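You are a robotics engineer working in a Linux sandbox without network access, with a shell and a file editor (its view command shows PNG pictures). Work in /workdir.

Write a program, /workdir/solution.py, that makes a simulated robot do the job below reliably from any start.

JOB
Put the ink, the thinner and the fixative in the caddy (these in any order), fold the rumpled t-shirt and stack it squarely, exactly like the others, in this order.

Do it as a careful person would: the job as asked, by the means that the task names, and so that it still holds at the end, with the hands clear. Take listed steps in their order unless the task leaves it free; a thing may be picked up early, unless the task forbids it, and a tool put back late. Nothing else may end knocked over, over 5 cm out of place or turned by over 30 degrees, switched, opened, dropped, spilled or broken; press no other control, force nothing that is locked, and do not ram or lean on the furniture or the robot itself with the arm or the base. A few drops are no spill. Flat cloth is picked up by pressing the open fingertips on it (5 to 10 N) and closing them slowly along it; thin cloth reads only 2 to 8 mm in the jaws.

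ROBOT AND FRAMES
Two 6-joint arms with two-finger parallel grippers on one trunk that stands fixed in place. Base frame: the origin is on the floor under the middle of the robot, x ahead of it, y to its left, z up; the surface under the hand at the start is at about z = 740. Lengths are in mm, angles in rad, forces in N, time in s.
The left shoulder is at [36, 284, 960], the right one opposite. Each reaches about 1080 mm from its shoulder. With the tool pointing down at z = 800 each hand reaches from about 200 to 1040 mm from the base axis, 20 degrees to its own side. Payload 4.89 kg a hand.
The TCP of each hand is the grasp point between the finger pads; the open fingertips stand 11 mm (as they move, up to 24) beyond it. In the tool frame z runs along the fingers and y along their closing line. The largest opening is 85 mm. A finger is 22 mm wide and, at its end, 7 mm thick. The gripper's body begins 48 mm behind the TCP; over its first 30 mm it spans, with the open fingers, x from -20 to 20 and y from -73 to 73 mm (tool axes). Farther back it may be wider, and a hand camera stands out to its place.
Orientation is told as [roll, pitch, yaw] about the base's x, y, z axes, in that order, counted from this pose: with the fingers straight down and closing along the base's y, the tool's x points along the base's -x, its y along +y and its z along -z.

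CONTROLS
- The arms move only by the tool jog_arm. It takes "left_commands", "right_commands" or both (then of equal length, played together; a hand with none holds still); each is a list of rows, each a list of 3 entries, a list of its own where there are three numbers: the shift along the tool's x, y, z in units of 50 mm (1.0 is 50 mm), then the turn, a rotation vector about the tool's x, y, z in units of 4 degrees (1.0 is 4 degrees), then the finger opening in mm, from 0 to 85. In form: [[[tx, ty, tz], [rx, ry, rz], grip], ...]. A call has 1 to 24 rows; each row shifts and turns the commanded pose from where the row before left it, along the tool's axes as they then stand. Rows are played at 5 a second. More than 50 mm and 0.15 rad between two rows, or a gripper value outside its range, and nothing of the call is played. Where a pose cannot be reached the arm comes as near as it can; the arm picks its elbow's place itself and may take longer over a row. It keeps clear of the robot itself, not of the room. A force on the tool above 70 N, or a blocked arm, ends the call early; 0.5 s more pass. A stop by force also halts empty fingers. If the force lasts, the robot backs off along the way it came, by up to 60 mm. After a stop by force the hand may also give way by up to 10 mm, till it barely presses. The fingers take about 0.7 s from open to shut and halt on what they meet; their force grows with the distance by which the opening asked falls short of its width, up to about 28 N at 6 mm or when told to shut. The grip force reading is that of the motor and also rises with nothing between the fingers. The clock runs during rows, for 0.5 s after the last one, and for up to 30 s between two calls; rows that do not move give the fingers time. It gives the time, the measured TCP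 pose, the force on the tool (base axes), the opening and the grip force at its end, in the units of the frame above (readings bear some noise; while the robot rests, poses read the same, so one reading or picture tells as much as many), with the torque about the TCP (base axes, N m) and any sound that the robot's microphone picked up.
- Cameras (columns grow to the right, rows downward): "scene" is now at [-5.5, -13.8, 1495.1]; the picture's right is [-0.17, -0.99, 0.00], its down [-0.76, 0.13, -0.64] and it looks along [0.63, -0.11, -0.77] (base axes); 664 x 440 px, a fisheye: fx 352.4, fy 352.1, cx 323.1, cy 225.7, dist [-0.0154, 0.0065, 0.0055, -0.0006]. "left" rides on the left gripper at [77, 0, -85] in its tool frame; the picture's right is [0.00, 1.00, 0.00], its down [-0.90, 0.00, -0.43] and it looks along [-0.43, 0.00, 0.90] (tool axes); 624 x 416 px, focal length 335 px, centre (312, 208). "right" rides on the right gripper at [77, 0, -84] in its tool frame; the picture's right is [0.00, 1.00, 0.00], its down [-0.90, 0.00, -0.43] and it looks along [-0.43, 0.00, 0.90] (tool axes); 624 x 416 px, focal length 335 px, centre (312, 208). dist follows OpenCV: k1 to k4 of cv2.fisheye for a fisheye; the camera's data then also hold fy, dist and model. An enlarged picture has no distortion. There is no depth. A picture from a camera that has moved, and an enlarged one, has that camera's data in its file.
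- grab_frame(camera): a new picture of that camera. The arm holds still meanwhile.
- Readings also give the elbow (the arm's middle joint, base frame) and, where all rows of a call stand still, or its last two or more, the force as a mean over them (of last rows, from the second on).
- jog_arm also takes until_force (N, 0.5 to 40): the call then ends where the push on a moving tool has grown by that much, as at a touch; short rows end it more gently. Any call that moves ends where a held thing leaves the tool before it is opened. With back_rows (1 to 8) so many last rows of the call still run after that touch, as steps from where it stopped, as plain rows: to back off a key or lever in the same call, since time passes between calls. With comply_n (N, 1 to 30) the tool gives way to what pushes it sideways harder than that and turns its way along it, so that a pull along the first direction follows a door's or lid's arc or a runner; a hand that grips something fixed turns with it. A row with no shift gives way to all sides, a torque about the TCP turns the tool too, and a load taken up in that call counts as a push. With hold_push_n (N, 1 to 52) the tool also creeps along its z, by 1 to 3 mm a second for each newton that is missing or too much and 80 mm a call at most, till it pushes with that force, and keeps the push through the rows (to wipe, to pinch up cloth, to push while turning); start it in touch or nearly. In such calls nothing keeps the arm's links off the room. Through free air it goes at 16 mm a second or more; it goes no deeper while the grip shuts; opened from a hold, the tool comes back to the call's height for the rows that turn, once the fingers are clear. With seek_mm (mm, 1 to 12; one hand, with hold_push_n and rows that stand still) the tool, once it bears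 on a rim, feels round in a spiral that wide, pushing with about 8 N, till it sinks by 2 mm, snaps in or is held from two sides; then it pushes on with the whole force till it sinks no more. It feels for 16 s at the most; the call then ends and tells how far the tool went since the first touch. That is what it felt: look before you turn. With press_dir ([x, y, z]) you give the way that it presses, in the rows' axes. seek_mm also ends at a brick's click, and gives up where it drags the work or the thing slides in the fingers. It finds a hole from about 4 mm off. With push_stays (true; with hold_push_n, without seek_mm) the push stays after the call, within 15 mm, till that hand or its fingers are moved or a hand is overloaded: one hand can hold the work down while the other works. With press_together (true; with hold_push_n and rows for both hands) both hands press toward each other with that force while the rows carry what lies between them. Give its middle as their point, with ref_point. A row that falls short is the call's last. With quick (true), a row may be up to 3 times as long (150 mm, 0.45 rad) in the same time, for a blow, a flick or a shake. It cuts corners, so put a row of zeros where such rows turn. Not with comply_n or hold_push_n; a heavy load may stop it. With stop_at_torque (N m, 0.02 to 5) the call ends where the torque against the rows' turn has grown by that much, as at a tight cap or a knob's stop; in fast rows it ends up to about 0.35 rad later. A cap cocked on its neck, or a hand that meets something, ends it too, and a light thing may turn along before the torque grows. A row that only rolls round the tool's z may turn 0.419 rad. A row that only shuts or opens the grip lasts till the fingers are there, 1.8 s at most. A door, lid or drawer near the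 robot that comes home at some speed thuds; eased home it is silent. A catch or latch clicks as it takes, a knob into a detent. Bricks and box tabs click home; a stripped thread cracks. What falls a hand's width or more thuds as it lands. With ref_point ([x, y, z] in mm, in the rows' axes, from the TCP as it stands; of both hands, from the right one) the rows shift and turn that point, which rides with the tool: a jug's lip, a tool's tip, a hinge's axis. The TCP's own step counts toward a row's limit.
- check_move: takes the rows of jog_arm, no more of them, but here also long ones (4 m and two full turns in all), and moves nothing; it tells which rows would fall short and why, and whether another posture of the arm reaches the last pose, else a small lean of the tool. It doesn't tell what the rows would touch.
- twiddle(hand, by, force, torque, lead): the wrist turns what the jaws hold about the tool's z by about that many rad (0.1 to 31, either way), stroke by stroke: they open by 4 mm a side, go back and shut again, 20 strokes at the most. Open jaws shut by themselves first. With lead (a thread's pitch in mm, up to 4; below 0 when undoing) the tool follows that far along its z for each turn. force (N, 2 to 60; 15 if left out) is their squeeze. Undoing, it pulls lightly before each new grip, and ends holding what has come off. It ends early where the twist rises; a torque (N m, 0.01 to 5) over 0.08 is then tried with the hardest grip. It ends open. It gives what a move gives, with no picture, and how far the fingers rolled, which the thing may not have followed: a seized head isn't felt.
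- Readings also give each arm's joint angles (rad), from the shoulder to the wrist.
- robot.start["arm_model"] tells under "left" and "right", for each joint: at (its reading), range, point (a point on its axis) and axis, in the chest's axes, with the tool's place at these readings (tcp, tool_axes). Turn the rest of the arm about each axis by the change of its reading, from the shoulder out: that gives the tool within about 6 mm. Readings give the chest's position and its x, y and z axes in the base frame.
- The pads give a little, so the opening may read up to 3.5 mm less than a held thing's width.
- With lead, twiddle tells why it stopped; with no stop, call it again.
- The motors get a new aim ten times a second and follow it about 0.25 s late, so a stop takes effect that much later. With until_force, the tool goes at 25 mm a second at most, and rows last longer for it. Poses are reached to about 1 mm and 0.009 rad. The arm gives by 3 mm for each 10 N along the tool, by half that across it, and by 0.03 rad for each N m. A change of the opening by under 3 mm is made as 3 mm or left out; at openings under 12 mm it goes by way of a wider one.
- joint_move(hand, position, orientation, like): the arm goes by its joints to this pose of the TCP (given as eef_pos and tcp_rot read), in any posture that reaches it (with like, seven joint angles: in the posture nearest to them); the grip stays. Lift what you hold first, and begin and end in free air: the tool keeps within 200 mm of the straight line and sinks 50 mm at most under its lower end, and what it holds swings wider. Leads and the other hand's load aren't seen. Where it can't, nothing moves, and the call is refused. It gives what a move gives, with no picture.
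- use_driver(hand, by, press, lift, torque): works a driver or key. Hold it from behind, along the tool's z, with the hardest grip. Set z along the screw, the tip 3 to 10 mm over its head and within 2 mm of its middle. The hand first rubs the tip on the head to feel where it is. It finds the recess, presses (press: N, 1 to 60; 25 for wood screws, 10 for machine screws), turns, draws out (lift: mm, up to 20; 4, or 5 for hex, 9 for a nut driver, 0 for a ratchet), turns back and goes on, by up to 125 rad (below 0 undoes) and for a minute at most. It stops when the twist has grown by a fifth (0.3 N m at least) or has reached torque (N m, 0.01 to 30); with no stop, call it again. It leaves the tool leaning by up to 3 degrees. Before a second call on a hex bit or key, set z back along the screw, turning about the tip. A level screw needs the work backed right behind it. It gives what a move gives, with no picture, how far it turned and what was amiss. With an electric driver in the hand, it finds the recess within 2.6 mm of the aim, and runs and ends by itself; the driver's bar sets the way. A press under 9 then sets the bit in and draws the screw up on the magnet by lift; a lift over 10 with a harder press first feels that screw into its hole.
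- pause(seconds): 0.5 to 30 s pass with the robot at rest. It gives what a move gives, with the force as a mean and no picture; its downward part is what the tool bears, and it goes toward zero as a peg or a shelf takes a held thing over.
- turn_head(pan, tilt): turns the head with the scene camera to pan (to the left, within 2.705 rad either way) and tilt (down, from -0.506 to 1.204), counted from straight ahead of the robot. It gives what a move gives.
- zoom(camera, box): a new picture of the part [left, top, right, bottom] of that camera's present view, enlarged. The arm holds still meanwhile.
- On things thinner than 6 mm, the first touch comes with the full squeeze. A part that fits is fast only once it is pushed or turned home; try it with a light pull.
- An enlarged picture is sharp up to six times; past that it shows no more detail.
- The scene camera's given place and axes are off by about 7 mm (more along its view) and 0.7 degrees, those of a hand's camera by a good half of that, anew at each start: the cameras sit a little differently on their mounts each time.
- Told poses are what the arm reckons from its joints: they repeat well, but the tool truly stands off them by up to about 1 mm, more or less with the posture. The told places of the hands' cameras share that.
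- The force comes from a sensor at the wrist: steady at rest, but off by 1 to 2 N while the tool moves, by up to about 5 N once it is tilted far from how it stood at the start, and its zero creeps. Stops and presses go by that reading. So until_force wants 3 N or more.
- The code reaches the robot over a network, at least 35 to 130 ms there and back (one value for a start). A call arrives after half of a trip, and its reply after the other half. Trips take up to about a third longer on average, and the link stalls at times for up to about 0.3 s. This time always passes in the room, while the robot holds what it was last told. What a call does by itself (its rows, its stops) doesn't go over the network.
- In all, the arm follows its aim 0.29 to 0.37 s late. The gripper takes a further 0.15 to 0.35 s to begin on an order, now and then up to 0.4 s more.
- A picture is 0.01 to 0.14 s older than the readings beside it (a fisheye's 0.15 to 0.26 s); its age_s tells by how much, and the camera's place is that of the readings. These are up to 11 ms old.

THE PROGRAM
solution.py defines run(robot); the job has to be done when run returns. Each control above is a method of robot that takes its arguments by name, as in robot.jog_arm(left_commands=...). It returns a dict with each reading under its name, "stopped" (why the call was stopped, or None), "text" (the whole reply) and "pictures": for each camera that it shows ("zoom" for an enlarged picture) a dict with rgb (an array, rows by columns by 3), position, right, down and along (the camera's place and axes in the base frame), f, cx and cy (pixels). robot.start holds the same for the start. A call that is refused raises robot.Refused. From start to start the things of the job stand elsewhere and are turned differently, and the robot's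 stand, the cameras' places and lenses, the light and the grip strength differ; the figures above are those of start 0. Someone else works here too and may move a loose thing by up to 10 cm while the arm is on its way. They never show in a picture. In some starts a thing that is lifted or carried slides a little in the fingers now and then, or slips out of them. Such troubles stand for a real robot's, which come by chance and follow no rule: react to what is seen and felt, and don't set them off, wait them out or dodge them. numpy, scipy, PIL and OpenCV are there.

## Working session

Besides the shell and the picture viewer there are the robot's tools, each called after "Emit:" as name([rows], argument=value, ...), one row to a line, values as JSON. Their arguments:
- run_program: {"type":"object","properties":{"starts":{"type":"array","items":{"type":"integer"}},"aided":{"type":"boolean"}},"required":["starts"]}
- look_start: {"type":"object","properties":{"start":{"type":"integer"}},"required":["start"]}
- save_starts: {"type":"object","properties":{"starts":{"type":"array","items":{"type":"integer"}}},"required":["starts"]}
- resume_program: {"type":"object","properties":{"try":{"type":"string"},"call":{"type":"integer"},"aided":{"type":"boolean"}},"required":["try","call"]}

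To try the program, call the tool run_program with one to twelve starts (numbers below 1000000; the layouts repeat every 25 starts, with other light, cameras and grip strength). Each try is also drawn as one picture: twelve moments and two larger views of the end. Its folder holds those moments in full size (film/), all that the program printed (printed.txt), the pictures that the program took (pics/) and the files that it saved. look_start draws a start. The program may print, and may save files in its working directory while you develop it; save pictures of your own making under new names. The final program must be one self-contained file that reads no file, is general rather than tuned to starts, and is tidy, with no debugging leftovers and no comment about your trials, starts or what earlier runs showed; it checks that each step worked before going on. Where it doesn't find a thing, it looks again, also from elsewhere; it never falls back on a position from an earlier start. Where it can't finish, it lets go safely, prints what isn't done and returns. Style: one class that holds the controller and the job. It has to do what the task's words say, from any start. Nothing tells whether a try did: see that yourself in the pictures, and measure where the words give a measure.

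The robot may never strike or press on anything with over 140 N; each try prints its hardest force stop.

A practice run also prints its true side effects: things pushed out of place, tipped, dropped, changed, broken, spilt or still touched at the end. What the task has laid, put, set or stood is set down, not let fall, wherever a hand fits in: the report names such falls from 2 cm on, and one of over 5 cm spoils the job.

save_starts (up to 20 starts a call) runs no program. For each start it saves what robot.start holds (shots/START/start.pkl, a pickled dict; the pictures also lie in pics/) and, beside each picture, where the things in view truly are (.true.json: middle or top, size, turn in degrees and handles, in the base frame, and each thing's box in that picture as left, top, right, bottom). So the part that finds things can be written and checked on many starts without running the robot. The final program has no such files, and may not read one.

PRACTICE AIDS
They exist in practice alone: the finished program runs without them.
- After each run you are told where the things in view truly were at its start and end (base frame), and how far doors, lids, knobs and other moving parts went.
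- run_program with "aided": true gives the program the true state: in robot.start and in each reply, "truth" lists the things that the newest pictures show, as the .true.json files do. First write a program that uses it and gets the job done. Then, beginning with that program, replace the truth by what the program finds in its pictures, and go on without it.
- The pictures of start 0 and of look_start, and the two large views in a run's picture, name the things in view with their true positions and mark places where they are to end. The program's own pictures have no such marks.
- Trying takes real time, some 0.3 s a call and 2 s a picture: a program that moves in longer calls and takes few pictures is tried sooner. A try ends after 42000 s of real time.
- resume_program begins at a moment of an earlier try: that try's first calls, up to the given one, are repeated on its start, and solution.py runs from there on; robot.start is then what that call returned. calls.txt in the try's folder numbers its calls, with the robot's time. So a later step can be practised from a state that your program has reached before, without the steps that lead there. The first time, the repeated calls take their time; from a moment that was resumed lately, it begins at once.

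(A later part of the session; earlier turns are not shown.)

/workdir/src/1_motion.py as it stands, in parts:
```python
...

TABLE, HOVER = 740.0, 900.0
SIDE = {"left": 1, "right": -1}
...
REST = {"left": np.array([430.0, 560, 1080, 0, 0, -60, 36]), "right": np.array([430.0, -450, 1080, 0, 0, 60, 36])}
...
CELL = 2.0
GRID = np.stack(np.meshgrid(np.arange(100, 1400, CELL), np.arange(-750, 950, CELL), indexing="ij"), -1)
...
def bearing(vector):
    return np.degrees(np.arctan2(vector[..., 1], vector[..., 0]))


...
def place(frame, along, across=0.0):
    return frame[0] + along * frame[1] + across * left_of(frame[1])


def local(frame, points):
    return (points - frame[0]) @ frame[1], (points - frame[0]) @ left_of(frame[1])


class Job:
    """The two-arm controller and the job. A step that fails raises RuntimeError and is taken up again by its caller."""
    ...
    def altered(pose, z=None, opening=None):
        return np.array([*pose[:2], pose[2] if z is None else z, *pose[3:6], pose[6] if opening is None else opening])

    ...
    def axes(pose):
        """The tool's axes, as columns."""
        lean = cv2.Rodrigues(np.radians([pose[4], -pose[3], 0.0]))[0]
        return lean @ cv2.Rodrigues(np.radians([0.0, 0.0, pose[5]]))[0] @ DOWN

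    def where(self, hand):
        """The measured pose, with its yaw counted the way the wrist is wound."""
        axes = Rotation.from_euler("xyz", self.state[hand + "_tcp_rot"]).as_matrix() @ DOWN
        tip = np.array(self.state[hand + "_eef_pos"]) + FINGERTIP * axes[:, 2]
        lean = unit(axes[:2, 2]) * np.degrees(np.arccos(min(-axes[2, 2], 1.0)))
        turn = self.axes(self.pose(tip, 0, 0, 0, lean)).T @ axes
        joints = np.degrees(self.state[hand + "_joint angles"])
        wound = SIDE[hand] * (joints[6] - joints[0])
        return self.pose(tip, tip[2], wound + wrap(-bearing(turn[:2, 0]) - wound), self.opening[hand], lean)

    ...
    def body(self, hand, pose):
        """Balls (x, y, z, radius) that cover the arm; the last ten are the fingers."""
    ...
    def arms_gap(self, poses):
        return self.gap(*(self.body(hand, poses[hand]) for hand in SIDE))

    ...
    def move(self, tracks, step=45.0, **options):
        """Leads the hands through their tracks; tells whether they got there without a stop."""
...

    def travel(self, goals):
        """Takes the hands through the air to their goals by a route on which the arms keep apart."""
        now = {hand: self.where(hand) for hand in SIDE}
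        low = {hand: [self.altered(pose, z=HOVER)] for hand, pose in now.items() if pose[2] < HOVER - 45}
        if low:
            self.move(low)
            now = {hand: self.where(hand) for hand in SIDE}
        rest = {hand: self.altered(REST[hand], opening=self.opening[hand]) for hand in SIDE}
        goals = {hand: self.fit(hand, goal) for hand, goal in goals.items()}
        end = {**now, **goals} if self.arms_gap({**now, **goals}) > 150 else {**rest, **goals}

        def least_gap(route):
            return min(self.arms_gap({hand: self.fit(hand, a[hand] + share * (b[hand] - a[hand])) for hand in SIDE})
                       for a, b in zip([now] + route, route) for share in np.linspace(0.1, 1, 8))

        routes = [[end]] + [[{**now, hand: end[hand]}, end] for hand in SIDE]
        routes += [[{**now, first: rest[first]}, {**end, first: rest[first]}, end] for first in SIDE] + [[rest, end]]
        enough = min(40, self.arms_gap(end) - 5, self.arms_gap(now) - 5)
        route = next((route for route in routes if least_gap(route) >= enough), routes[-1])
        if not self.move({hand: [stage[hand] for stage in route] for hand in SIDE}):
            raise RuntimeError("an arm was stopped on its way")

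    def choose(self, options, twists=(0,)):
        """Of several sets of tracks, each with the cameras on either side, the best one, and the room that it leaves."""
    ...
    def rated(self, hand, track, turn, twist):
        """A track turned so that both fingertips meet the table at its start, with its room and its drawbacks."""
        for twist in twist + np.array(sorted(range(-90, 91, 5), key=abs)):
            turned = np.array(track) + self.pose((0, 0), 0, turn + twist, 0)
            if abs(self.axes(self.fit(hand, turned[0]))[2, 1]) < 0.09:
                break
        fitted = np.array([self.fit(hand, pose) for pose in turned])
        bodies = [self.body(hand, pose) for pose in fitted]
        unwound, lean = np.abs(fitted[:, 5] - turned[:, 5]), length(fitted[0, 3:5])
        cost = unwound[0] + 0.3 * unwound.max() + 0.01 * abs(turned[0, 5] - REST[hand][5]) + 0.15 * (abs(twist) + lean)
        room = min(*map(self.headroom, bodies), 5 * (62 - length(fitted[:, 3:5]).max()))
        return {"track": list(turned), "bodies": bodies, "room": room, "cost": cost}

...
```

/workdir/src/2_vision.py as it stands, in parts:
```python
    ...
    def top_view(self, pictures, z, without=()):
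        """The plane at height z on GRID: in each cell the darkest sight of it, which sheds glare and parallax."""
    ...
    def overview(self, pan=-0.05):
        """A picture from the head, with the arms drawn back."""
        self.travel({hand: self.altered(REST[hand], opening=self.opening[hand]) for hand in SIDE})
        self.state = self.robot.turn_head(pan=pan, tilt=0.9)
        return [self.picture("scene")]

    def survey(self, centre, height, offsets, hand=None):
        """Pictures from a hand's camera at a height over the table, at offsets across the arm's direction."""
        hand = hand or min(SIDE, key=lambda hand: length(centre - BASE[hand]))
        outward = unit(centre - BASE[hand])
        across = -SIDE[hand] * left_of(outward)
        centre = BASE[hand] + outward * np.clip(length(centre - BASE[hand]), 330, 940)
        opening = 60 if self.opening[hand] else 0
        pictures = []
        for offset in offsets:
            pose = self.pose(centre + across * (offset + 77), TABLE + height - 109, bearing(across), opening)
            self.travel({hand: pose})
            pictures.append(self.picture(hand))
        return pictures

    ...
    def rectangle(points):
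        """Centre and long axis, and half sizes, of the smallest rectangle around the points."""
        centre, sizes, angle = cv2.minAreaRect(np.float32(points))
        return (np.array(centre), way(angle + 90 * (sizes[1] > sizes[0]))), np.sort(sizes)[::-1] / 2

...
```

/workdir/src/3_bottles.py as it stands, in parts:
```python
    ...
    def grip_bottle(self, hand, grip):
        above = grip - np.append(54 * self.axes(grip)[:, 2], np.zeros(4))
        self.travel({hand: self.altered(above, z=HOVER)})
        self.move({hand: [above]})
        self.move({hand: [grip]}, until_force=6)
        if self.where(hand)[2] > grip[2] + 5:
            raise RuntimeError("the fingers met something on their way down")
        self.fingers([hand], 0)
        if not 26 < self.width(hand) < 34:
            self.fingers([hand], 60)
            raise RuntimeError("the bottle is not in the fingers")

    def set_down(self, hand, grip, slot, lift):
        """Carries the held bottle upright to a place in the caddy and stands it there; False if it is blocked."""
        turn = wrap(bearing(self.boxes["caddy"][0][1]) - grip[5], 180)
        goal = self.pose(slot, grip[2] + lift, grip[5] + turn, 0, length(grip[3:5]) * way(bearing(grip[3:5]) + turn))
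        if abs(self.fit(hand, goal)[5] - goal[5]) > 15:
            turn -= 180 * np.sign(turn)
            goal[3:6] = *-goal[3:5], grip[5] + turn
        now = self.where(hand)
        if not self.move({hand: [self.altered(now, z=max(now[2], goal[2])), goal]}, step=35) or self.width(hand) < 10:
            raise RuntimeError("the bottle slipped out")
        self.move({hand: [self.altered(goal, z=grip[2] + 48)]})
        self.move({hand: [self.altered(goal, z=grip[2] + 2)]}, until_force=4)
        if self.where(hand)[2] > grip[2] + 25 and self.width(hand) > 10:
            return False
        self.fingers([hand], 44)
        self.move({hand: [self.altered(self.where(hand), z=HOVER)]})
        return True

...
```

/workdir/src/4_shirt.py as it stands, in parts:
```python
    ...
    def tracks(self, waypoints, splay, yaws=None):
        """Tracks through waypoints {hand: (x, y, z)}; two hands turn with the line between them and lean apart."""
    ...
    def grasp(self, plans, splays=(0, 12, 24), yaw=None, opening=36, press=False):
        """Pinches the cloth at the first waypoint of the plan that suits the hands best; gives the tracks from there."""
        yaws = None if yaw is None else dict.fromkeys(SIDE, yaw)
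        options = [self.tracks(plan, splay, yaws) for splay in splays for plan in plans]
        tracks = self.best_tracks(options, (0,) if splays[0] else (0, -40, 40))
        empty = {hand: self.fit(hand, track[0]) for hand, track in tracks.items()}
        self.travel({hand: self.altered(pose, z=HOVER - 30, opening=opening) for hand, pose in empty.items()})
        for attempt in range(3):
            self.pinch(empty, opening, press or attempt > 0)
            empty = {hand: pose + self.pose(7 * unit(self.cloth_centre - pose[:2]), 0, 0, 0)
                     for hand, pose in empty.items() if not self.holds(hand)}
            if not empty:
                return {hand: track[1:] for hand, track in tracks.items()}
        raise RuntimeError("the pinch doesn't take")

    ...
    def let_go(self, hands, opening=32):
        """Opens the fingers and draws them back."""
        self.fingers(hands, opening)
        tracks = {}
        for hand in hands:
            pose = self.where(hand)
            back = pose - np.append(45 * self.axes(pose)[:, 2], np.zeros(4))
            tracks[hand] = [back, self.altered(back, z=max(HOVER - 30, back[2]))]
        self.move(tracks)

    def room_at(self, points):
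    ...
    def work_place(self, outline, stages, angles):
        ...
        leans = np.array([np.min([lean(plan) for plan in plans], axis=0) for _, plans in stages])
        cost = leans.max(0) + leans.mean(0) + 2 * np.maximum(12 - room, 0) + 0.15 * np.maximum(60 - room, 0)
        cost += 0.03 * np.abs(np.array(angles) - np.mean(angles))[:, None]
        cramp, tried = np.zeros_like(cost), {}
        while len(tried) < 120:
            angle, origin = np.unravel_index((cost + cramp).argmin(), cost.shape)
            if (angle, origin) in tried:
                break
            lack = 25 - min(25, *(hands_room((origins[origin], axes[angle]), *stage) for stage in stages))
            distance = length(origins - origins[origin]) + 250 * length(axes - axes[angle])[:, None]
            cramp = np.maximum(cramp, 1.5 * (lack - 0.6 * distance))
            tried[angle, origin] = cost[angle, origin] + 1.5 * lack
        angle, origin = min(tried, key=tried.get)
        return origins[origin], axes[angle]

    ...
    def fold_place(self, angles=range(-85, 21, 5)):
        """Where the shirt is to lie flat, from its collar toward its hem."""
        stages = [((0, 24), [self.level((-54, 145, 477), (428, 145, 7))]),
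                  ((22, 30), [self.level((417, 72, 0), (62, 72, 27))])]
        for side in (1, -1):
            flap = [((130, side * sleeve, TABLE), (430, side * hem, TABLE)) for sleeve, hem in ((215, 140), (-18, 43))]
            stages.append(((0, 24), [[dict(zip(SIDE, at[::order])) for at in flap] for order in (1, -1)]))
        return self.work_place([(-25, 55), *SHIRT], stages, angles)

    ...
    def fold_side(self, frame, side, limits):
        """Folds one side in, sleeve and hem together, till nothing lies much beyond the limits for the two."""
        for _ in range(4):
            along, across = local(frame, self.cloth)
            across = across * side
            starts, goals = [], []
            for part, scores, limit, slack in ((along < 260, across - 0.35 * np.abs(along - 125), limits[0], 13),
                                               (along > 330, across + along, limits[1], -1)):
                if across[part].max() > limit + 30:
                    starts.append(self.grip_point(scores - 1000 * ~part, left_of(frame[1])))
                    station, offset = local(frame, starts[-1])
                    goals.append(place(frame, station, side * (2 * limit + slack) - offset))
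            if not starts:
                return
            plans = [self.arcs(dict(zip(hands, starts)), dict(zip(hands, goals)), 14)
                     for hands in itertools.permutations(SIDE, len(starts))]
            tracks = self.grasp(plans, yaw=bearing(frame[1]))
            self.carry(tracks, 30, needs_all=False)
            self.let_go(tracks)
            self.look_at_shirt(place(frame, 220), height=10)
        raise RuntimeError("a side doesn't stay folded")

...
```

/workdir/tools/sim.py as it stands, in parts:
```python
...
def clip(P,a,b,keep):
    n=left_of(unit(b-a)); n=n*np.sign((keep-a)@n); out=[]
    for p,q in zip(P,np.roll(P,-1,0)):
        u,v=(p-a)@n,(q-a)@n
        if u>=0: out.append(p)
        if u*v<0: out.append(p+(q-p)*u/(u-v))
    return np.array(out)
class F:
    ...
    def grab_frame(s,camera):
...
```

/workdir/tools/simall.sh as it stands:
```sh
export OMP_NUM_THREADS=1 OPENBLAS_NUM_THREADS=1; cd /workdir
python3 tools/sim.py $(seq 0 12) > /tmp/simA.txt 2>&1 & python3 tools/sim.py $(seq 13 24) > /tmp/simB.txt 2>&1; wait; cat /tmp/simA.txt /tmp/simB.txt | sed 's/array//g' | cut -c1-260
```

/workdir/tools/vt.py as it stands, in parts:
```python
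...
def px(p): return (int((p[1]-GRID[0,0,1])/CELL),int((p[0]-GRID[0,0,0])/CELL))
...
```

```bash
cd /workdir; python3 - <<'EOF'
p='src/1_motion.py'; s=open(p).read()
def rep(a,b,n=1):
    global s
    assert s.count(a)>=1,a
    s=s.replace(a,b)
rep("TABLE, HOVER = 740.0, 900.0","TABLE, HOVER = 740.0, 870.0")
rep('''    def where(self, hand):''','''    def backed(self, pose):
        """The pose drawn back along its fingers, to above all things on the table."""
        fingers = self.axes(pose)[:, 2]
        return pose + np.append(fingers * max(HOVER - pose[2], 0) / fingers[2], np.zeros(4))

    def where(self, hand):''')
rep("low = {hand: [self.altered(pose, z=HOVER)] for hand, pose in now.items() if pose[2] < HOVER - 45}",
    "low = {hand: [self.backed(pose)] for hand, pose in now.items() if pose[2] < HOVER - 15}")
rep('''        route = next((route for route in routes if least_gap(route) >= enough), routes[-1])
''','''        route = next((route for route in routes if least_gap(route) >= enough), None) or max(routes, key=least_gap)
''')
rep('''        bodies = [self.body(hand, pose) for pose in fitted]
''','''        bodies = [self.body(hand, pose) for pose in (self.backed(fitted[0]), *fitted, self.backed(fitted[-1]))]
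''')
open(p,'w').write(s)
p='src/3_bottles.py'; s=open(p).read()
rep('''        above = grip - np.append(54 * self.axes(grip)[:, 2], np.zeros(4))
        self.travel({hand: self.altered(above, z=HOVER)})
        self.move({hand: [above]})
''','''        self.travel({hand: self.backed(grip)})
        self.move({hand: [grip - np.append(54 * self.axes(grip)[:, 2], np.zeros(4))]})
''')
rep('''        self.fingers([hand], 44)
        self.move({hand: [self.altered(self.where(hand), z=HOVER)]})
''','''        self.let_go([hand], 44)
''')
open(p,'w').write(s)
p='src/4_shirt.py'; s=open(p).read()
rep("self.travel({hand: self.altered(pose, z=HOVER - 30, opening=opening) for hand, pose in empty.items()})",
    "self.travel({hand: self.altered(self.backed(pose), opening=opening) for hand, pose in empty.items()})")
rep('''        tracks = {}
        for hand in hands:
            pose = self.where(hand)
            back = pose - np.append(45 * self.axes(pose)[:, 2], np.zeros(4))
            tracks[hand] = [back, self.altered(back, z=max(HOVER - 30, back[2]))]
        self.move(tracks)
''','''        self.move({hand: [self.backed(self.where(hand))] for hand in hands})
''')
rep('''            flap = [((130, side * sleeve, TABLE), (430, side * hem, TABLE)) for sleeve, hem in ((215, 140), (-18, 43))]
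''','''            flap = [((120, side * sleeve, TABLE + height), (430, side * hem, TABLE + height))
                    for sleeve, hem, height in ((220, 140, 0), (155, 115, 65), (-20, 43, 14))]
''')
rep("lack = 25 - min(25, ","lack = 28 - min(28, ")
open(p,'w').write(s)
EOF
grep -n "HOVER" src/*.py | cut -c1-170; time bash tools/simall.sh
```

```text
src/1_motion.py:17:TABLE, HOVER = 740.0, 870.0
src/1_motion.py:103:        return pose + np.append(fingers * max(HOVER - pose[2], 0) / fingers[2], np.zeros(4))
src/1_motion.py:238:        low = {hand: [self.backed(pose)] for hand, pose in now.items() if pose[2] < HOVER - 15}
src/4_shirt.py:123:            return np.max([self.lean_needed(hand, place(frames, along, across), z) * (1 if z < HOVER else 0.5)
src/4_shirt.py:217:        self.move({other: [self.altered(self.where(other), z=max(self.where(other)[2], HOVER), opening=36)]})
src/4_shirt.py:219:        self.travel({hand: self.altered(now, z=max(now[2], HOVER)), other: REST[other]})
   plan folding room 13 unwound [0, 0] 
0 done calls 117 pics 38 clock 252.8 held 59 gap 13 lean 22 cpu 22 lay1 (([788., 308.]), -30) lay2 (([766., 241.]), -5) bot [-2.0, 48.0, -52.0] [-96.9   0.4]
      worst ('fold_and_stack/fold_sides/fold_side/carry/move', 3, 12, [([783., 344., 776.]), ([470., 389., 813.])])
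1 done calls 117 pics 38 clock 256.6 held 60 gap 42 lean 41 cpu 23 lay1 (([774., 293.]), -30) lay2 (([748., 218.]), -10) bot [-53.0, -3.0, 47.0] [-96.7   0.4]
    gaps [106, 106, 106, 109, 126, 103, 21, 21, 21, 48, 48] [[65, 155, 158, 158, 158, 158, 158, 158, 158, 72, 42], [14, 91, 158, 158, 158, 158, 158, 158, 158, 28, -8]]
    ['  File "<string>", line 865, in spread', '  File "/workdir/tools/sim.py", line 92, in best_tracks', '           ~~~~~~~~~~~~~~~~~~~^^^^^^^^^^^^^^^^', 'RuntimeError: no room for the hands'] sleeves
Not done: the t-shirt is not folded and stacked ().
2 sleeves calls 70 pics 26 clock 142.0 held 19 gap 170 lean 21 cpu 24 lay1 (([1012.,   98.]), 0) lay2 None bot [53.0, -47.0, 3.0] None
3 done calls 117 pics 38 clock 244.4 held 61 gap 35 lean 22 cpu 14 lay1 (([689., 168.]), -30) lay2 (([686.,  62.]), -45) bot [-3.0, -53.0, 47.0] [-96.5  -0.9]
4 done calls 117 pics 38 clock 253.0 held 60 gap 37 lean 41 cpu 26 lay1 (([746., 279.]), -30) lay2 (([775., 190.]), -10) bot [47.0, -3.0, -53.0] [-95.3   0.3]
Traceback (most recent call last):
  File "/workdir/tools/sim.py", line 107, in <module>
    f=F(i); t0=time.process_time(); J(f).run(); g=lambda n:getattr(f,n,None)
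                                    ~~~~~~~~^^
  File "<string>", line 1159, in run
  File "<string>", line 1124, in fold_and_stack
  File "<string>", line 1063, in fold_sides
  File "<string>", line 1044, in fold_side
ValueError: zero-size  to reduction operation maximum which has no identity
13 done calls 117 pics 38 clock 261.6 held 59 gap 17 lean 26 cpu 27 lay1 (([760., 377.]), -20) lay2 (([822., 290.]), 5) bot [3.0, -47.0, 53.0] [-95.6   0.6]
      worst ('fold_sides/fold_side/grasp/travel/move', 20, 21, [([818., 432., 869.]), ([469., 437., 869.])])
14 done calls 119 pics 38 clock 265.8 held 60 gap 29 lean 22 cpu 14 lay1 (([788., 323.]), -30) lay2 (([756., 271.]), 20) bot [2.0, 52.0, -47.0] [-95.8   0.1]
15 done calls 117 pics 38 clock 255.2 held 59 gap 28 lean 22 cpu 12 lay1 (([704., 238.]), -30) lay2 (([668.,  89.]), -40) bot [-53.0, 47.0, -3.0] [-96.5  -0.2]
16 done calls 117 pics 38 clock 245.2 held 59 gap 46 lean 31 cpu 13 lay1 (([718., 127.]), -30) lay2 (([797., 153.]), 0) bot [49.0, -52.0, -2.0] [-95.8   0. ]
17 done calls 117 pics 38 clock 258.2 held 60 gap 51 lean 35 cpu 18 lay1 (([774., 279.]), -30) lay2 (([794., 159.]), -5) bot [-53.0, -3.0, 47.0] [-96.    0.1]
   plan folding room 42 unwound [0, 22] 
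18 done calls 118 pics 38 clock 261.6 held 60 gap 31 lean 37 cpu 36 lay1 (([731., 323.]), -20) lay2 (([810.,  92.]), -50) bot [-3.0, -52.0, 47.0] [-96.1  -0.2]
19 done calls 118 pics 38 clock 247.0 held 60 gap 68 lean 22 cpu 12 lay1 (([690., 142.]), -30) lay2 (([685.,   6.]), -45) bot [47.0, -3.0, -53.0] [-96.2  -1. ]
20 done calls 117 pics 38 clock 245.2 held 60 gap 61 lean 35 cpu 43 lay1 (([760., 154.]), -30) lay2 (([808., 143.]), -5) bot [48.0, -2.0, -52.0] [-96.   -0.6]
    ['  File "<string>", line 1124, in fold_and_stack', '  File "<string>", line 1052, in fold_side', '  File "<string>", line 727, in pinch', 'RuntimeError: no smooth way for the arm'] folding
Not done: the t-shirt is not folded and stacked ().
21 folding calls 97 pics 32 clock 205.0 held 39 gap 40 lean 37 cpu 37 lay1 (([970.,  -0.]), 0) lay2 (([1004.,   74.]), -5) bot [47.0, -3.0, -53.0] None
   plan folding room 48 unwound [0, 27] 
22 done calls 118 pics 38 clock 253.6 held 59 gap 34 lean 22 cpu 57 lay1 (([774., 266.]), -30) lay2 (([820.,  -7.]), -60) bot [48.0, -52.0, -2.0] [-97.6  -0. ]
   plan flat room 11 unwound [0, 0] 
23 done calls 127 pics 41 clock 264.4 held 60 gap 13 lean 46 cpu 42 lay1 (([942.,   0.]), 0) lay2 (([943., -19.]), -10) bot [-3.0, -53.0, 47.0] [-95.7   0.3]
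      worst ('fold_sides/fold_side/grasp/travel/move', 17, 23, [([ 602., -175.,  870.]), ([ 751., -263.,  945.])])
24 done calls 117 pics 38 clock 251.0 held 61 gap 32 lean 22 cpu 23 lay1 (([704., 224.]), -30) lay2 (([662., 146.]), -35) bot [48.0, -52.0, -2.0] [-97.1  -0.1]
real	5m37.952s
user	7m51.926s
sys	0m7.914s
```

```bash
cd /workdir; cat > tools/dev.py <<'EOF'


# ---- development wrapper (logging only)
import inspect, time, traceback, builtins
np.set_printoptions(suppress=True, precision=1, linewidth=250)
LOG = open("log.txt", "w"); T0 = time.time(); CLOCK_CAP, REAL_CAP = 480, 4300
def say(*a): builtins.print(*a, file=LOG, flush=True)
class Cut(BaseException): pass
SKIP = {"move", "play", "call", "run", "<module>", "fingers", "fold_and_stack", "stow_bottles", "<dictcomp>", "<genexpr>", "wrapped", "f"}
def stack():
    f = inspect.currentframe(); names = []
    while f:
        if f.f_code.co_filename == stack.__code__.co_filename and f.f_code.co_name not in SKIP | {"stack"} - ({"stack"} if "self" in f.f_locals else set()): names.append(f.f_code.co_name)
        f = f.f_back
    names = names[::-1]
    return "/".join(n for i, n in enumerate(names) if i == 0 or names[i - 1] != n)
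class Proxy:
    def __init__(s, robot): s.r, s.start, s.Refused, s.n, s.job, s.clock, s.last, s.npic = robot, robot.start, robot.Refused, 0, None, 0, None, 0
    def __getattr__(s, name):
        def call(**k):
            if s.clock > CLOCK_CAP or time.time() - T0 > REAL_CAP: raise Cut()
            s.n += 1
            try: r = getattr(s.r, name)(**k)
            except s.Refused as e: say(s.n, "REFUSED", name, e); raise
            s.clock = r.get("clock", s.clock)
            if "left_eef_pos" in r and name == "jog_arm":
                keep, s.job.state = s.job.state, r; t = ""
                for h in SIDE:
                    if h + "_commands" in k:
                        t += " | %s %s F%s w%.1f g%.0f" % (h[0], s.job.where(h)[:6].round().astype(int), np.round(r[h + "_contact_force"], 1), r[h + "_gripper_width"], r[h + "_grasp_force"])
                gap = s.job.arms_gap({h: s.job.where(h) for h in SIDE}); s.job.state = keep
                rows = len(next(v for key, v in k.items() if key.endswith("commands")))
                say(s.n, "t=%.1f r=%d" % (s.clock, time.time() - T0), stack(), "n%d" % rows, t, "gap%d" % gap if gap < 60 else "", "STOP " + r["stopped"] if r.get("stopped") else "", "SOUND " + str(r["sound"]) if r.get("sound") else "")
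            elif r.get("pictures"):
                s.npic += 1
                o = [o for o in r.get("truth") or [] if o["name"].startswith("painted")]
                d = {key: o[0].get(key) for key in ("own_corners", "neck", "top_z", "lies_open")} if o else None
                say(s.n, "t=%.1f" % s.clock, stack(), "PIC", s.npic, k.get("camera"), str(d).replace(".0", "") if d and d != s.last else ""); s.last = d or s.last
            return r
        return call
class Dev(Job):
    def snap(s, tag, view, centre, marks=(), half=400):
        im = np.ascontiguousarray(np.uint8(np.clip(view, 0, 255))); px = lambda p: (int((p[1] - GRID[0, 0, 1]) / CELL), int((p[0] - GRID[0, 0, 0]) / CELL))
        for P, c in marks:
            if len(P) > 3: cv2.polylines(im, [np.int32([px(p) for p in P])], True, c, 1)
            else: [cv2.circle(im, px(p), 3, c, 1) for p in P]
        a = px(centre); h = int(half / CELL); im = cv2.copyMakeBorder(im, h, h, h, h, 0)[max(a[1], 0):a[1] + 2 * h, max(a[0], 0):a[0] + 2 * h][::-1, ::-1].copy()
        cv2.putText(im, "%d %s" % (s.robot.clock, tag), (3, 12), 0, .45, (255, 255, 0)); cv2.imwrite("v%03d_%s.png" % (s.robot.n, tag), im[:, :, ::-1])
    def find_cloth(s, pictures, z):
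        ok = Job.find_cloth(s, pictures, z); s.view = s.top_view(pictures, z)[0]
        say("   cloth", ok, s.cloth_centre, s.cloth_centre is not None and ("area", len(s.cloth) * 4, "rect", s.rectangle(s.cloth)[1] * 2, "print", s.print_area))
        if s.cloth_centre is not None and pictures[0].get("model") != "fisheye": s.snap("cloth", s.view, s.cloth_centre, [(s.outline, (0, 255, 0))], 320)
        return ok
    def find_pile(s, pictures, z):
        r = Job.find_pile(s, pictures, z); say("   pile", z, r and (r[0][0], round(bearing(r[0][1]), 1), r[1] * 2, "print", np.array(local(r[0], r[2][0])), round(bearing(r[2][1]), 1)))
        if r and pictures[0].get("model") != "fisheye": s.snap("pile", s.top_view(pictures, z)[0], r[0][0], [([place(r[0], a * r[1][0], b * r[1][1]) for a, b in ((1, 1), (1, -1), (-1, -1), (-1, 1))], (0, 255, 0))], 200)
        return r
    def grasp(s, plans, *a, **k):
        say("   plan", {h: p[:2] for h, p in plans[0][0].items()}, "->", {h: p for h, p in plans[0][-1].items()})
        s.snap("grip", s.view, s.cloth_centre, [([p[:2]], (255, 0, 0)) for p in plans[0][0].values()] + [([p[:2]], (0, 0, 255)) for p in plans[0][-1].values()], 320)
        return Job.grasp(s, plans, *a, **k)
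    def best_tracks(s, options, twists=(0,)):
        t, room = s.choose(options, twists); say("   room", round(room), {h: t[h][0].round() for h in t})
        if room < 3: raise RuntimeError("no room for the hands")
        return t
    def recover(s, e):
        say("!!! SETBACK", e, [f.name for f in traceback.extract_tb(e.__traceback__)]); Job.recover(s, e)
for _name in ("fold_place", "sleeves_place", "find_hem", "flat_frame", "pull_taut", "centred", "end_corners", "measure_caddy", "find_bottles", "stack_faults"):
    def _w(name):
        def wrapped(s, *a, **k):
            r = getattr(Job, name)(s, *a, **k); say("   " + name, str(r).replace("array", "").replace("np.float64", "").replace("np.float32", "").replace(", dtype=float32", ""))
            if name == "pull_taut": s.robot.grab_frame(camera="scene")
            return r
        return wrapped
    if hasattr(Job, _name): setattr(Dev, _name, _w(_name))
def run(robot):
    p = Proxy(robot); j = p.job = Dev(p)
    try: j.run()
    except Cut: print("cut"); say("CUT")
    except Exception: say(traceback.format_exc()); print(traceback.format_exc()[-300:])
    print("end", round(p.clock), round(time.time() - T0)); LOG.close()
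EOF
cat > tools/build.sh <<'EOF'
cd /workdir; { cat src/1_motion.py; for f in src/2_vision.py src/3_bottles.py src/4_shirt.py; do echo; cat $f; done; [ "$1" = dev ] && cat tools/dev.py; } > solution.py; python3 -m py_compile solution.py && wc -l solution.py; rm -rf __pycache__
EOF
python3 - <<'EOF'
p='/workdir/src/4_shirt.py'; s=open(p).read()
s=s.replace("if across[part].max() > limit + 30:","if (across[part] > limit + 30).any():")
open(p,'w').write(s)
EOF
bash tools/build.sh dev; cat > /tmp/td.py <<'EOF'
import sys,os
src=open('/workdir/tools/sim.py').read().split('for i in [int(a)')[0]; exec(src)
os.makedirs('/tmp/devt',exist_ok=True); os.chdir('/tmp/devt')
ns={}; exec(compile(open('/workdir/solution.py').read(),'solution.py','exec'),ns); ns['run'](F(int(sys.argv[1])))
EOF
python3 /tmp/td.py 19; cut -c1-200 /tmp/devt/log.txt | sed -n '1,12p;95,135p'; ls /tmp/devt; head -c 1500 runs/008_start144/calls.txt; grep -o "sound[^,]*" -r runs/008_start144/calls.txt | head -3
```

```text
1253 solution.py
end 247 12
1 t=2.4 r=0 find_things/overview/travel n9  | l [ 430  560 1080    0    0  -60] F[0. 0. 0.] w85.0 g0 | r [ 430 -450 1080    0    0   60] F[0. 0. 0.] w85.0 g0   
3 t=2.4 find_things/overview/picture PIC 1 scene 
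   pile 775.0 (array([ 390., -210.]), np.float64(0.0), array([224., 188.]), 'print', array([-5.3, -0.6]), np.float64(-1.6))
   find_bottles {'ink': ((([642.2, -97.7]), ([-1. ,  0.1])), (26.4457950592041)), 'thinner': ((([669.,  29.]), ([-1.,  0.])), (27.0)), 'fixative': ((([479.,  24.]), ([-1.,  0.])), (23.0))}
4 t=4.6 r=0 measure_caddy/survey/travel n8  | l [ 430  560 1080    0    0  -60] F[0. 0. 0.] w85.0 g0 | r [ 694 -257 1011    0    0  107] F[0. 0. 0.] w60.0 g0   
5 t=4.6 measure_caddy/survey/picture PIC 2 right 
6 t=5.6 r=0 measure_caddy/survey/travel n2  | l [ 430  560 1080    0    0  -60] F[0. 0. 0.] w85.0 g0 | r [ 668 -171 1011    0    0  106] F[0. 0. 0.] w60.0 g0   
7 t=5.6 measure_caddy/survey/picture PIC 3 right 
   find_bottles {}
   find_bottles {'ink': ((([643.7, -99.3]), ([ 0.3, -0.9])), (18.539560317993164))}
   measure_caddy {}
8 t=7.0 r=1 stow/survey/travel n4  | l [ 430  560 1080    0    0  -60] F[0. 0. 0.] w85.0 g0 | r [619 -57 931   0   0 119] F[0. 0. 0.] w60.0 g0   
   find_hem None
   sleeves_place (([690., 140.]), ([ 0.9, -0.5]))
   plan {'left': array([831.3, -84.3]), 'right': array([ 897. , -290.7])} -> {'left': array([796.2, 324. , 747. ]), 'right': array([583.8, -44. , 747. ])}
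   room 61 {'left': array([831., -84., 740.,   0.,   0., -72.,   0.]), 'right': array([ 897., -291.,  740.,    0.,    0.,  108.,    0.])}
73 t=89.6 r=5 flatten/spread/grasp/travel n18  | l [828 -81 870   4  -2 -72] F[0. 0. 0.] w36.0 g0 | r [ 898 -291  871    0    0  108] F[0. 0. 0.] w36.0 g0   
74 t=91.0 r=5 flatten/spread/grasp/pinch n4  | l [831 -84 741   2  -1 -72] F[0. 0. 0.] w36.0 g0 | r [ 897 -291  740    0    0  108] F[0. 0. 0.] w36.0 g0   
75 t=92.8 r=5 flatten/spread/grasp/pinch n1  | l [831 -84 741   2  -1 -72] F[0. 0. 0.] w3.0 g0 | r [ 897 -291  740    0    0  108] F[0. 0. 0.] w3.0 g0   
76 t=93.6 r=5 flatten/spread/grasp/pinch n1  | l [831 -84 753   2  -1 -72] F[0. 0. 0.] w3.0 g0 | r [ 897 -291  752    0    0  108] F[0. 0. 0.] w3.0 g0   
77 t=96.6 r=5 flatten/spread/carry n12  | l [ 685   53 1230    3   -1  -72] F[0. 0. 0.] w3.0 g0 | r [ 750 -153 1230    5    1  108] F[0. 0. 0.] w3.0 g0   
78 t=101.8 r=5 flatten/spread/pull_taut n4  | l [ 650  163 1230    3   -1  -72] F[0. 0. 0.] w3.0 g0 | r [ 785 -264 1230    6    1  108] F[0. 0. 0.] w3.0 g0  STOP touch 
   pull_taut 425.7726372001847
79 t=101.8 flatten/spread PIC 21 scene 
80 t=107.2 r=5 flatten/spread/carry_on/carry n24  | l [ 596  440  948    0    0 -120] F[0. 0. 0.] w3.0 g0 | r [383  71 948   0   0  60] F[0. 0. 0.] w3.0 g0   
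81 t=109.4 r=6 flatten/spread/carry_on/carry n8  | l [ 796  326  747    0    0 -120] F[0. 0. 0.] w3.0 g0 | r [583 -43 747   0   0  60] F[0. 0. 0.] w3.0 g0   
82 t=111.2 r=6 flatten/spread/let_go n1  | l [ 796  326  747    0    0 -120] F[0. 0. 0.] w32.0 g0 | r [583 -43 747   0   0  60] F[0. 0. 0.] w32.0 g0   
83 t=112.4 r=6 flatten/spread/let_go n3  | l [ 796  326  870    0    0 -120] F[0. 0. 0.] w32.0 g0 | r [583 -43 870   0   0  60] F[0. 0. 0.] w32.0 g0   
84 t=114.4 r=6 flatten/look_at_shirt/survey/travel n7  | l [ 645  422 1081    0    0 -112] F[0. 0. 0.] w60.0 g0 | r [583 -43 870   0   0  60] F[0. 0. 0.] w32.0 g0   
85 t=114.4 flatten/look_at_shirt/survey/picture PIC 22 left 
86 t=116.0 r=6 flatten/look_at_shirt/survey/travel n5  | l [ 573  246 1081    0    0 -112] F[0. 0. 0.] w60.0 g0 | r [583 -43 870   0   0  60] F[0. 0. 0.] w32.0 g0   
87 t=116.0 flatten/look_at_shirt/survey/picture PIC 23 left 
88 t=118.8 r=6 flatten/look_at_shirt/survey/travel n11  | l [ 500   70 1081    0    0 -112] F[0. 0. 0.] w60.0 g0 | r [ 430 -450 1080    0    0   60] F[0. 0. 0.] w32.0 g0   
89 t=118.8 flatten/look_at_shirt/survey/picture PIC 24 left 
   cloth True [578.1 203.1] ('area', 105140, 'rect', array([447.5, 308.3]), 'print', np.float64(0.0))
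   fold_place (([382., 308.]), ([ 0.7, -0.7]))
   find_hem [([364., 152.]), ([512., 416.])]
   centred (([704.6, 130.1]), ([-0.9,  0.5]))
   flat_frame None
   sleeves_place (([690., 140.]), ([ 0.9, -0.5]))
   plan {'left': array([521. , 402.7]), 'right': array([378.7, 153.7])} -> {'left': array([787.2, 107.9, 747. ]), 'right': array([582.1, -97.2, 747. ])}
   room 33 {'left': array([ 521.,  403.,  740.,    0.,    0., -120.,    0.]), 'right': array([379., 154., 740.,   0.,   0.,  60.,   0.])}
90 t=122.4 r=7 flatten/spread/grasp/travel n15  | l [ 522  402  869    0    0 -120] F[0. 0. 0.] w36.0 g0 | r [377 153 870   0   0  61] F[0. 0. 0.] w36.0 g0   
91 t=123.8 r=7 flatten/spread/grasp/pinch n4  | l [ 521  403  740    0    0 -120] F[0. 0. 0.] w36.0 g0 | r [379 154 740   0   0  60] F[0. 0. 0.] w36.0 g0   
92 t=125.6 r=7 flatten/spread/grasp/pinch n1  | l [ 521  403  740    0    0 -120] F[0. 0. 0.] w3.0 g0 | r [379 154 740   0   0  60] F[0. 0. 0.] w3.0 g0   
93 t=126.4 r=7 flatten/spread/grasp/pinch n1  | l [ 521  403  752    0    0 -120] F[0. 0. 0.] w3.0 g0 | r [379 154 752   0   0  60] F[0. 0. 0.] w3.0 g0   
94 t=129.4 r=7 flatten/spread/carry n12  | l [ 634  238 1230    0    0 -120] F[0. 0. 0.] w3.0 g0 | r [ 492  -11 1230    0    0   60] F[0. 0. 0.] w3.0 g0   
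95 t=130.6 r=7 flatten/spread/pull_taut n3  | l [ 642  251 1230    0    0 -120] F[0. 0. 0.] w3.0 g0 | r [ 484  -25 1230    0    0   60] F[0. 0. 0.] w3.0 g0  STOP touch 
   pull_taut 296.496420702023
96 t=130.6 flatten/spread PIC 25 scene 
97 t=136.0 r=7 flatten/spread/carry_on/carry n24  | l [ 737  164  792    0    0 -135] F[0. 0. 0.] w3.0 g0 | r [527 -45 792   0   0  45] F[0. 0. 0.] w3.0 g0   
98 t=137.2 r=7 flatten/spread/carry_on/carry n3  | l [ 790  111  747    0    0 -135] F[0. 0. 0.] w3.0 g0 | r [580 -99 747   0   0  45] F[0. 0. 0.] w3.0 g0   
99 t=139.0 r=7 flatten/spread/let_go n1  | l [ 790  111  747    0    0 -135] F[0. 0. 0.] w32.0 g0 | r [580 -99 747   0   0  45] F[0. 0. 0.] w32.0 g0   
log.txt
v003_pile.png
v065_pile.png
v068_cloth.png
v072_cloth.png
v072_grip.png
v089_cloth.png
v089_grip.png
v106_cloth.png
v106_grip.png
v119_cloth.png
v119_grip.png
v132_cloth.png
v132_grip.png
v145_cloth.png
v149_grip.png
v149_pile.png
v162_pile.png
1 1.2 s turn_head
2 3.6 s jog_arm
3 6.5 s jog_arm
4 6.6 s grab_frame
5 8.2 s jog_arm
6 9.8 s jog_arm
7 11.6 s jog_arm
8 11.7 s grab_frame
9 13.1 s jog_arm
10 14.4 s jog_arm
11 15.8 s jog_arm
12 17.8 s jog_arm
13 17.9 s grab_frame
14 19.5 s jog_arm
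15 21.8 s jog_arm
16 24.2 s jog_arm
17 24.3 s grab_frame
18 25.6 s jog_arm
19 27.0 s jog_arm
20 28.4 s jog_arm
21 30.8 s jog_arm
22 30.9 s grab_frame
23 32.5 s jog_arm
24 34.1 s jog_arm
25 37.1 s jog_arm
26 37.2 s grab_frame
27 38.6 s jog_arm
28 39.9 s jog_arm
29 41.3 s jog_arm
30 45.0 s jog_arm
31 46.2 s jog_arm
32 47.6 s jog_arm
33 50.0 s jog_arm
34 55.5 s jog_arm
35 58.6 s jog_arm
36 60.2 s jog_arm
37 61.4 s jog_arm
38 64.2 s jog_arm
39 66.9 s jog_arm
40 67.0 s grab_frame
41 67.2 s grab_frame
42 70.4 s jog_arm
43 71.8 s jog_arm
44 73.2 s jog_arm
45 78.8 s jog_arm
46 81.8 s jog_arm
47 84.2 s jog_arm
48 85.4 s jog_arm
49 88.4 s jog_arm
50 91.1 s jog_arm
51 91.2 s grab_frame
52 91.3 s grab_frame
53 94.6 s jog_arm
54 96.1 s jog_arm
55 98.2 s jog_arm
56 101.2 s jog_arm
57 102.8 s jog_arm
58 104.0 s jog_arm
59 107.4 s jog_arm
60 107.5 s zoom
61 111.7 s jog_arm
62 113.1 s jog_arm
63 114.5 s jog_arm
64 117.5 s jog_arm
65 119.0 s jog_arm
66 120.2 s jog_arm
67 124.0 s jog_arm
68 126.6 s jog_arm
69 126.7 s grab_frame
70 130.0 s jog_arm
71 131.3 s jog_arm
72 133.3 s jog_arm
73 135.9 s jog_arm
74 140.3 s jog_arm
75 141.8 s jog_arm
76 143.5 s jog_arm
77 146.3 s jog_arm
78 149.0 s jog_arm
79 149.1 s grab_frame
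80 152.1 s jog_arm
81 153.3 s jog_
```

```bash
cd /workdir; python3 - <<'EOF'
p='src/2_vision.py'; s=open(p).read()
s=s.replace("            self.travel({hand: pose})\n","            self.travel({**self.rest(), hand: pose})\n")
s=s.replace("        self.travel({hand: self.altered(REST[hand], opening=self.opening[hand]) for hand in SIDE})\n","        self.travel(self.rest())\n")
open(p,'w').write(s)
p='src/1_motion.py'; s=open(p).read()
s=s.replace('''    def travel(self, goals):''','''    def rest(self):
        return {hand: self.altered(REST[hand], opening=self.opening[hand]) for hand in SIDE}

    def travel(self, goals):''')
s=s.replace("        rest = {hand: self.altered(REST[hand], opening=self.opening[hand]) for hand in SIDE}\n","        rest = self.rest()\n")
s=s.replace("end = {**now, **goals} if self.arms_gap({**now, **goals}) > 150 else {**rest, **goals}","end = {**rest, **goals}")
open(p,'w').write(s)
p='src/2_vision.py'; s=open(p).read()
s=s.replace("self.travel({**self.rest(), hand: pose})","self.travel({hand: pose})").replace("self.travel(self.rest())","self.travel({})")
open(p,'w').write(s)
p='src/1_motion.py'; s=open(p).read()
s=s.replace('''    def rest(self):
        return {hand: self.altered(REST[hand], opening=self.opening[hand]) for hand in SIDE}

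''','').replace("        rest = self.rest()\n","        rest = {hand: self.altered(REST[hand], opening=self.opening[hand]) for hand in SIDE}\n")
s=s.replace('"""Takes the hands through the air to their goals by a route on which the arms keep apart."""','"""Takes hands through the air to their goals, and the others to rest, by a route that keeps the arms apart."""')
open(p,'w').write(s)
EOF
bash tools/build.sh dev; python3 /tmp/td.py 0; python3 /tmp/td.py 7
```

```text
1253 solution.py
end 248 24
end 274 16
```

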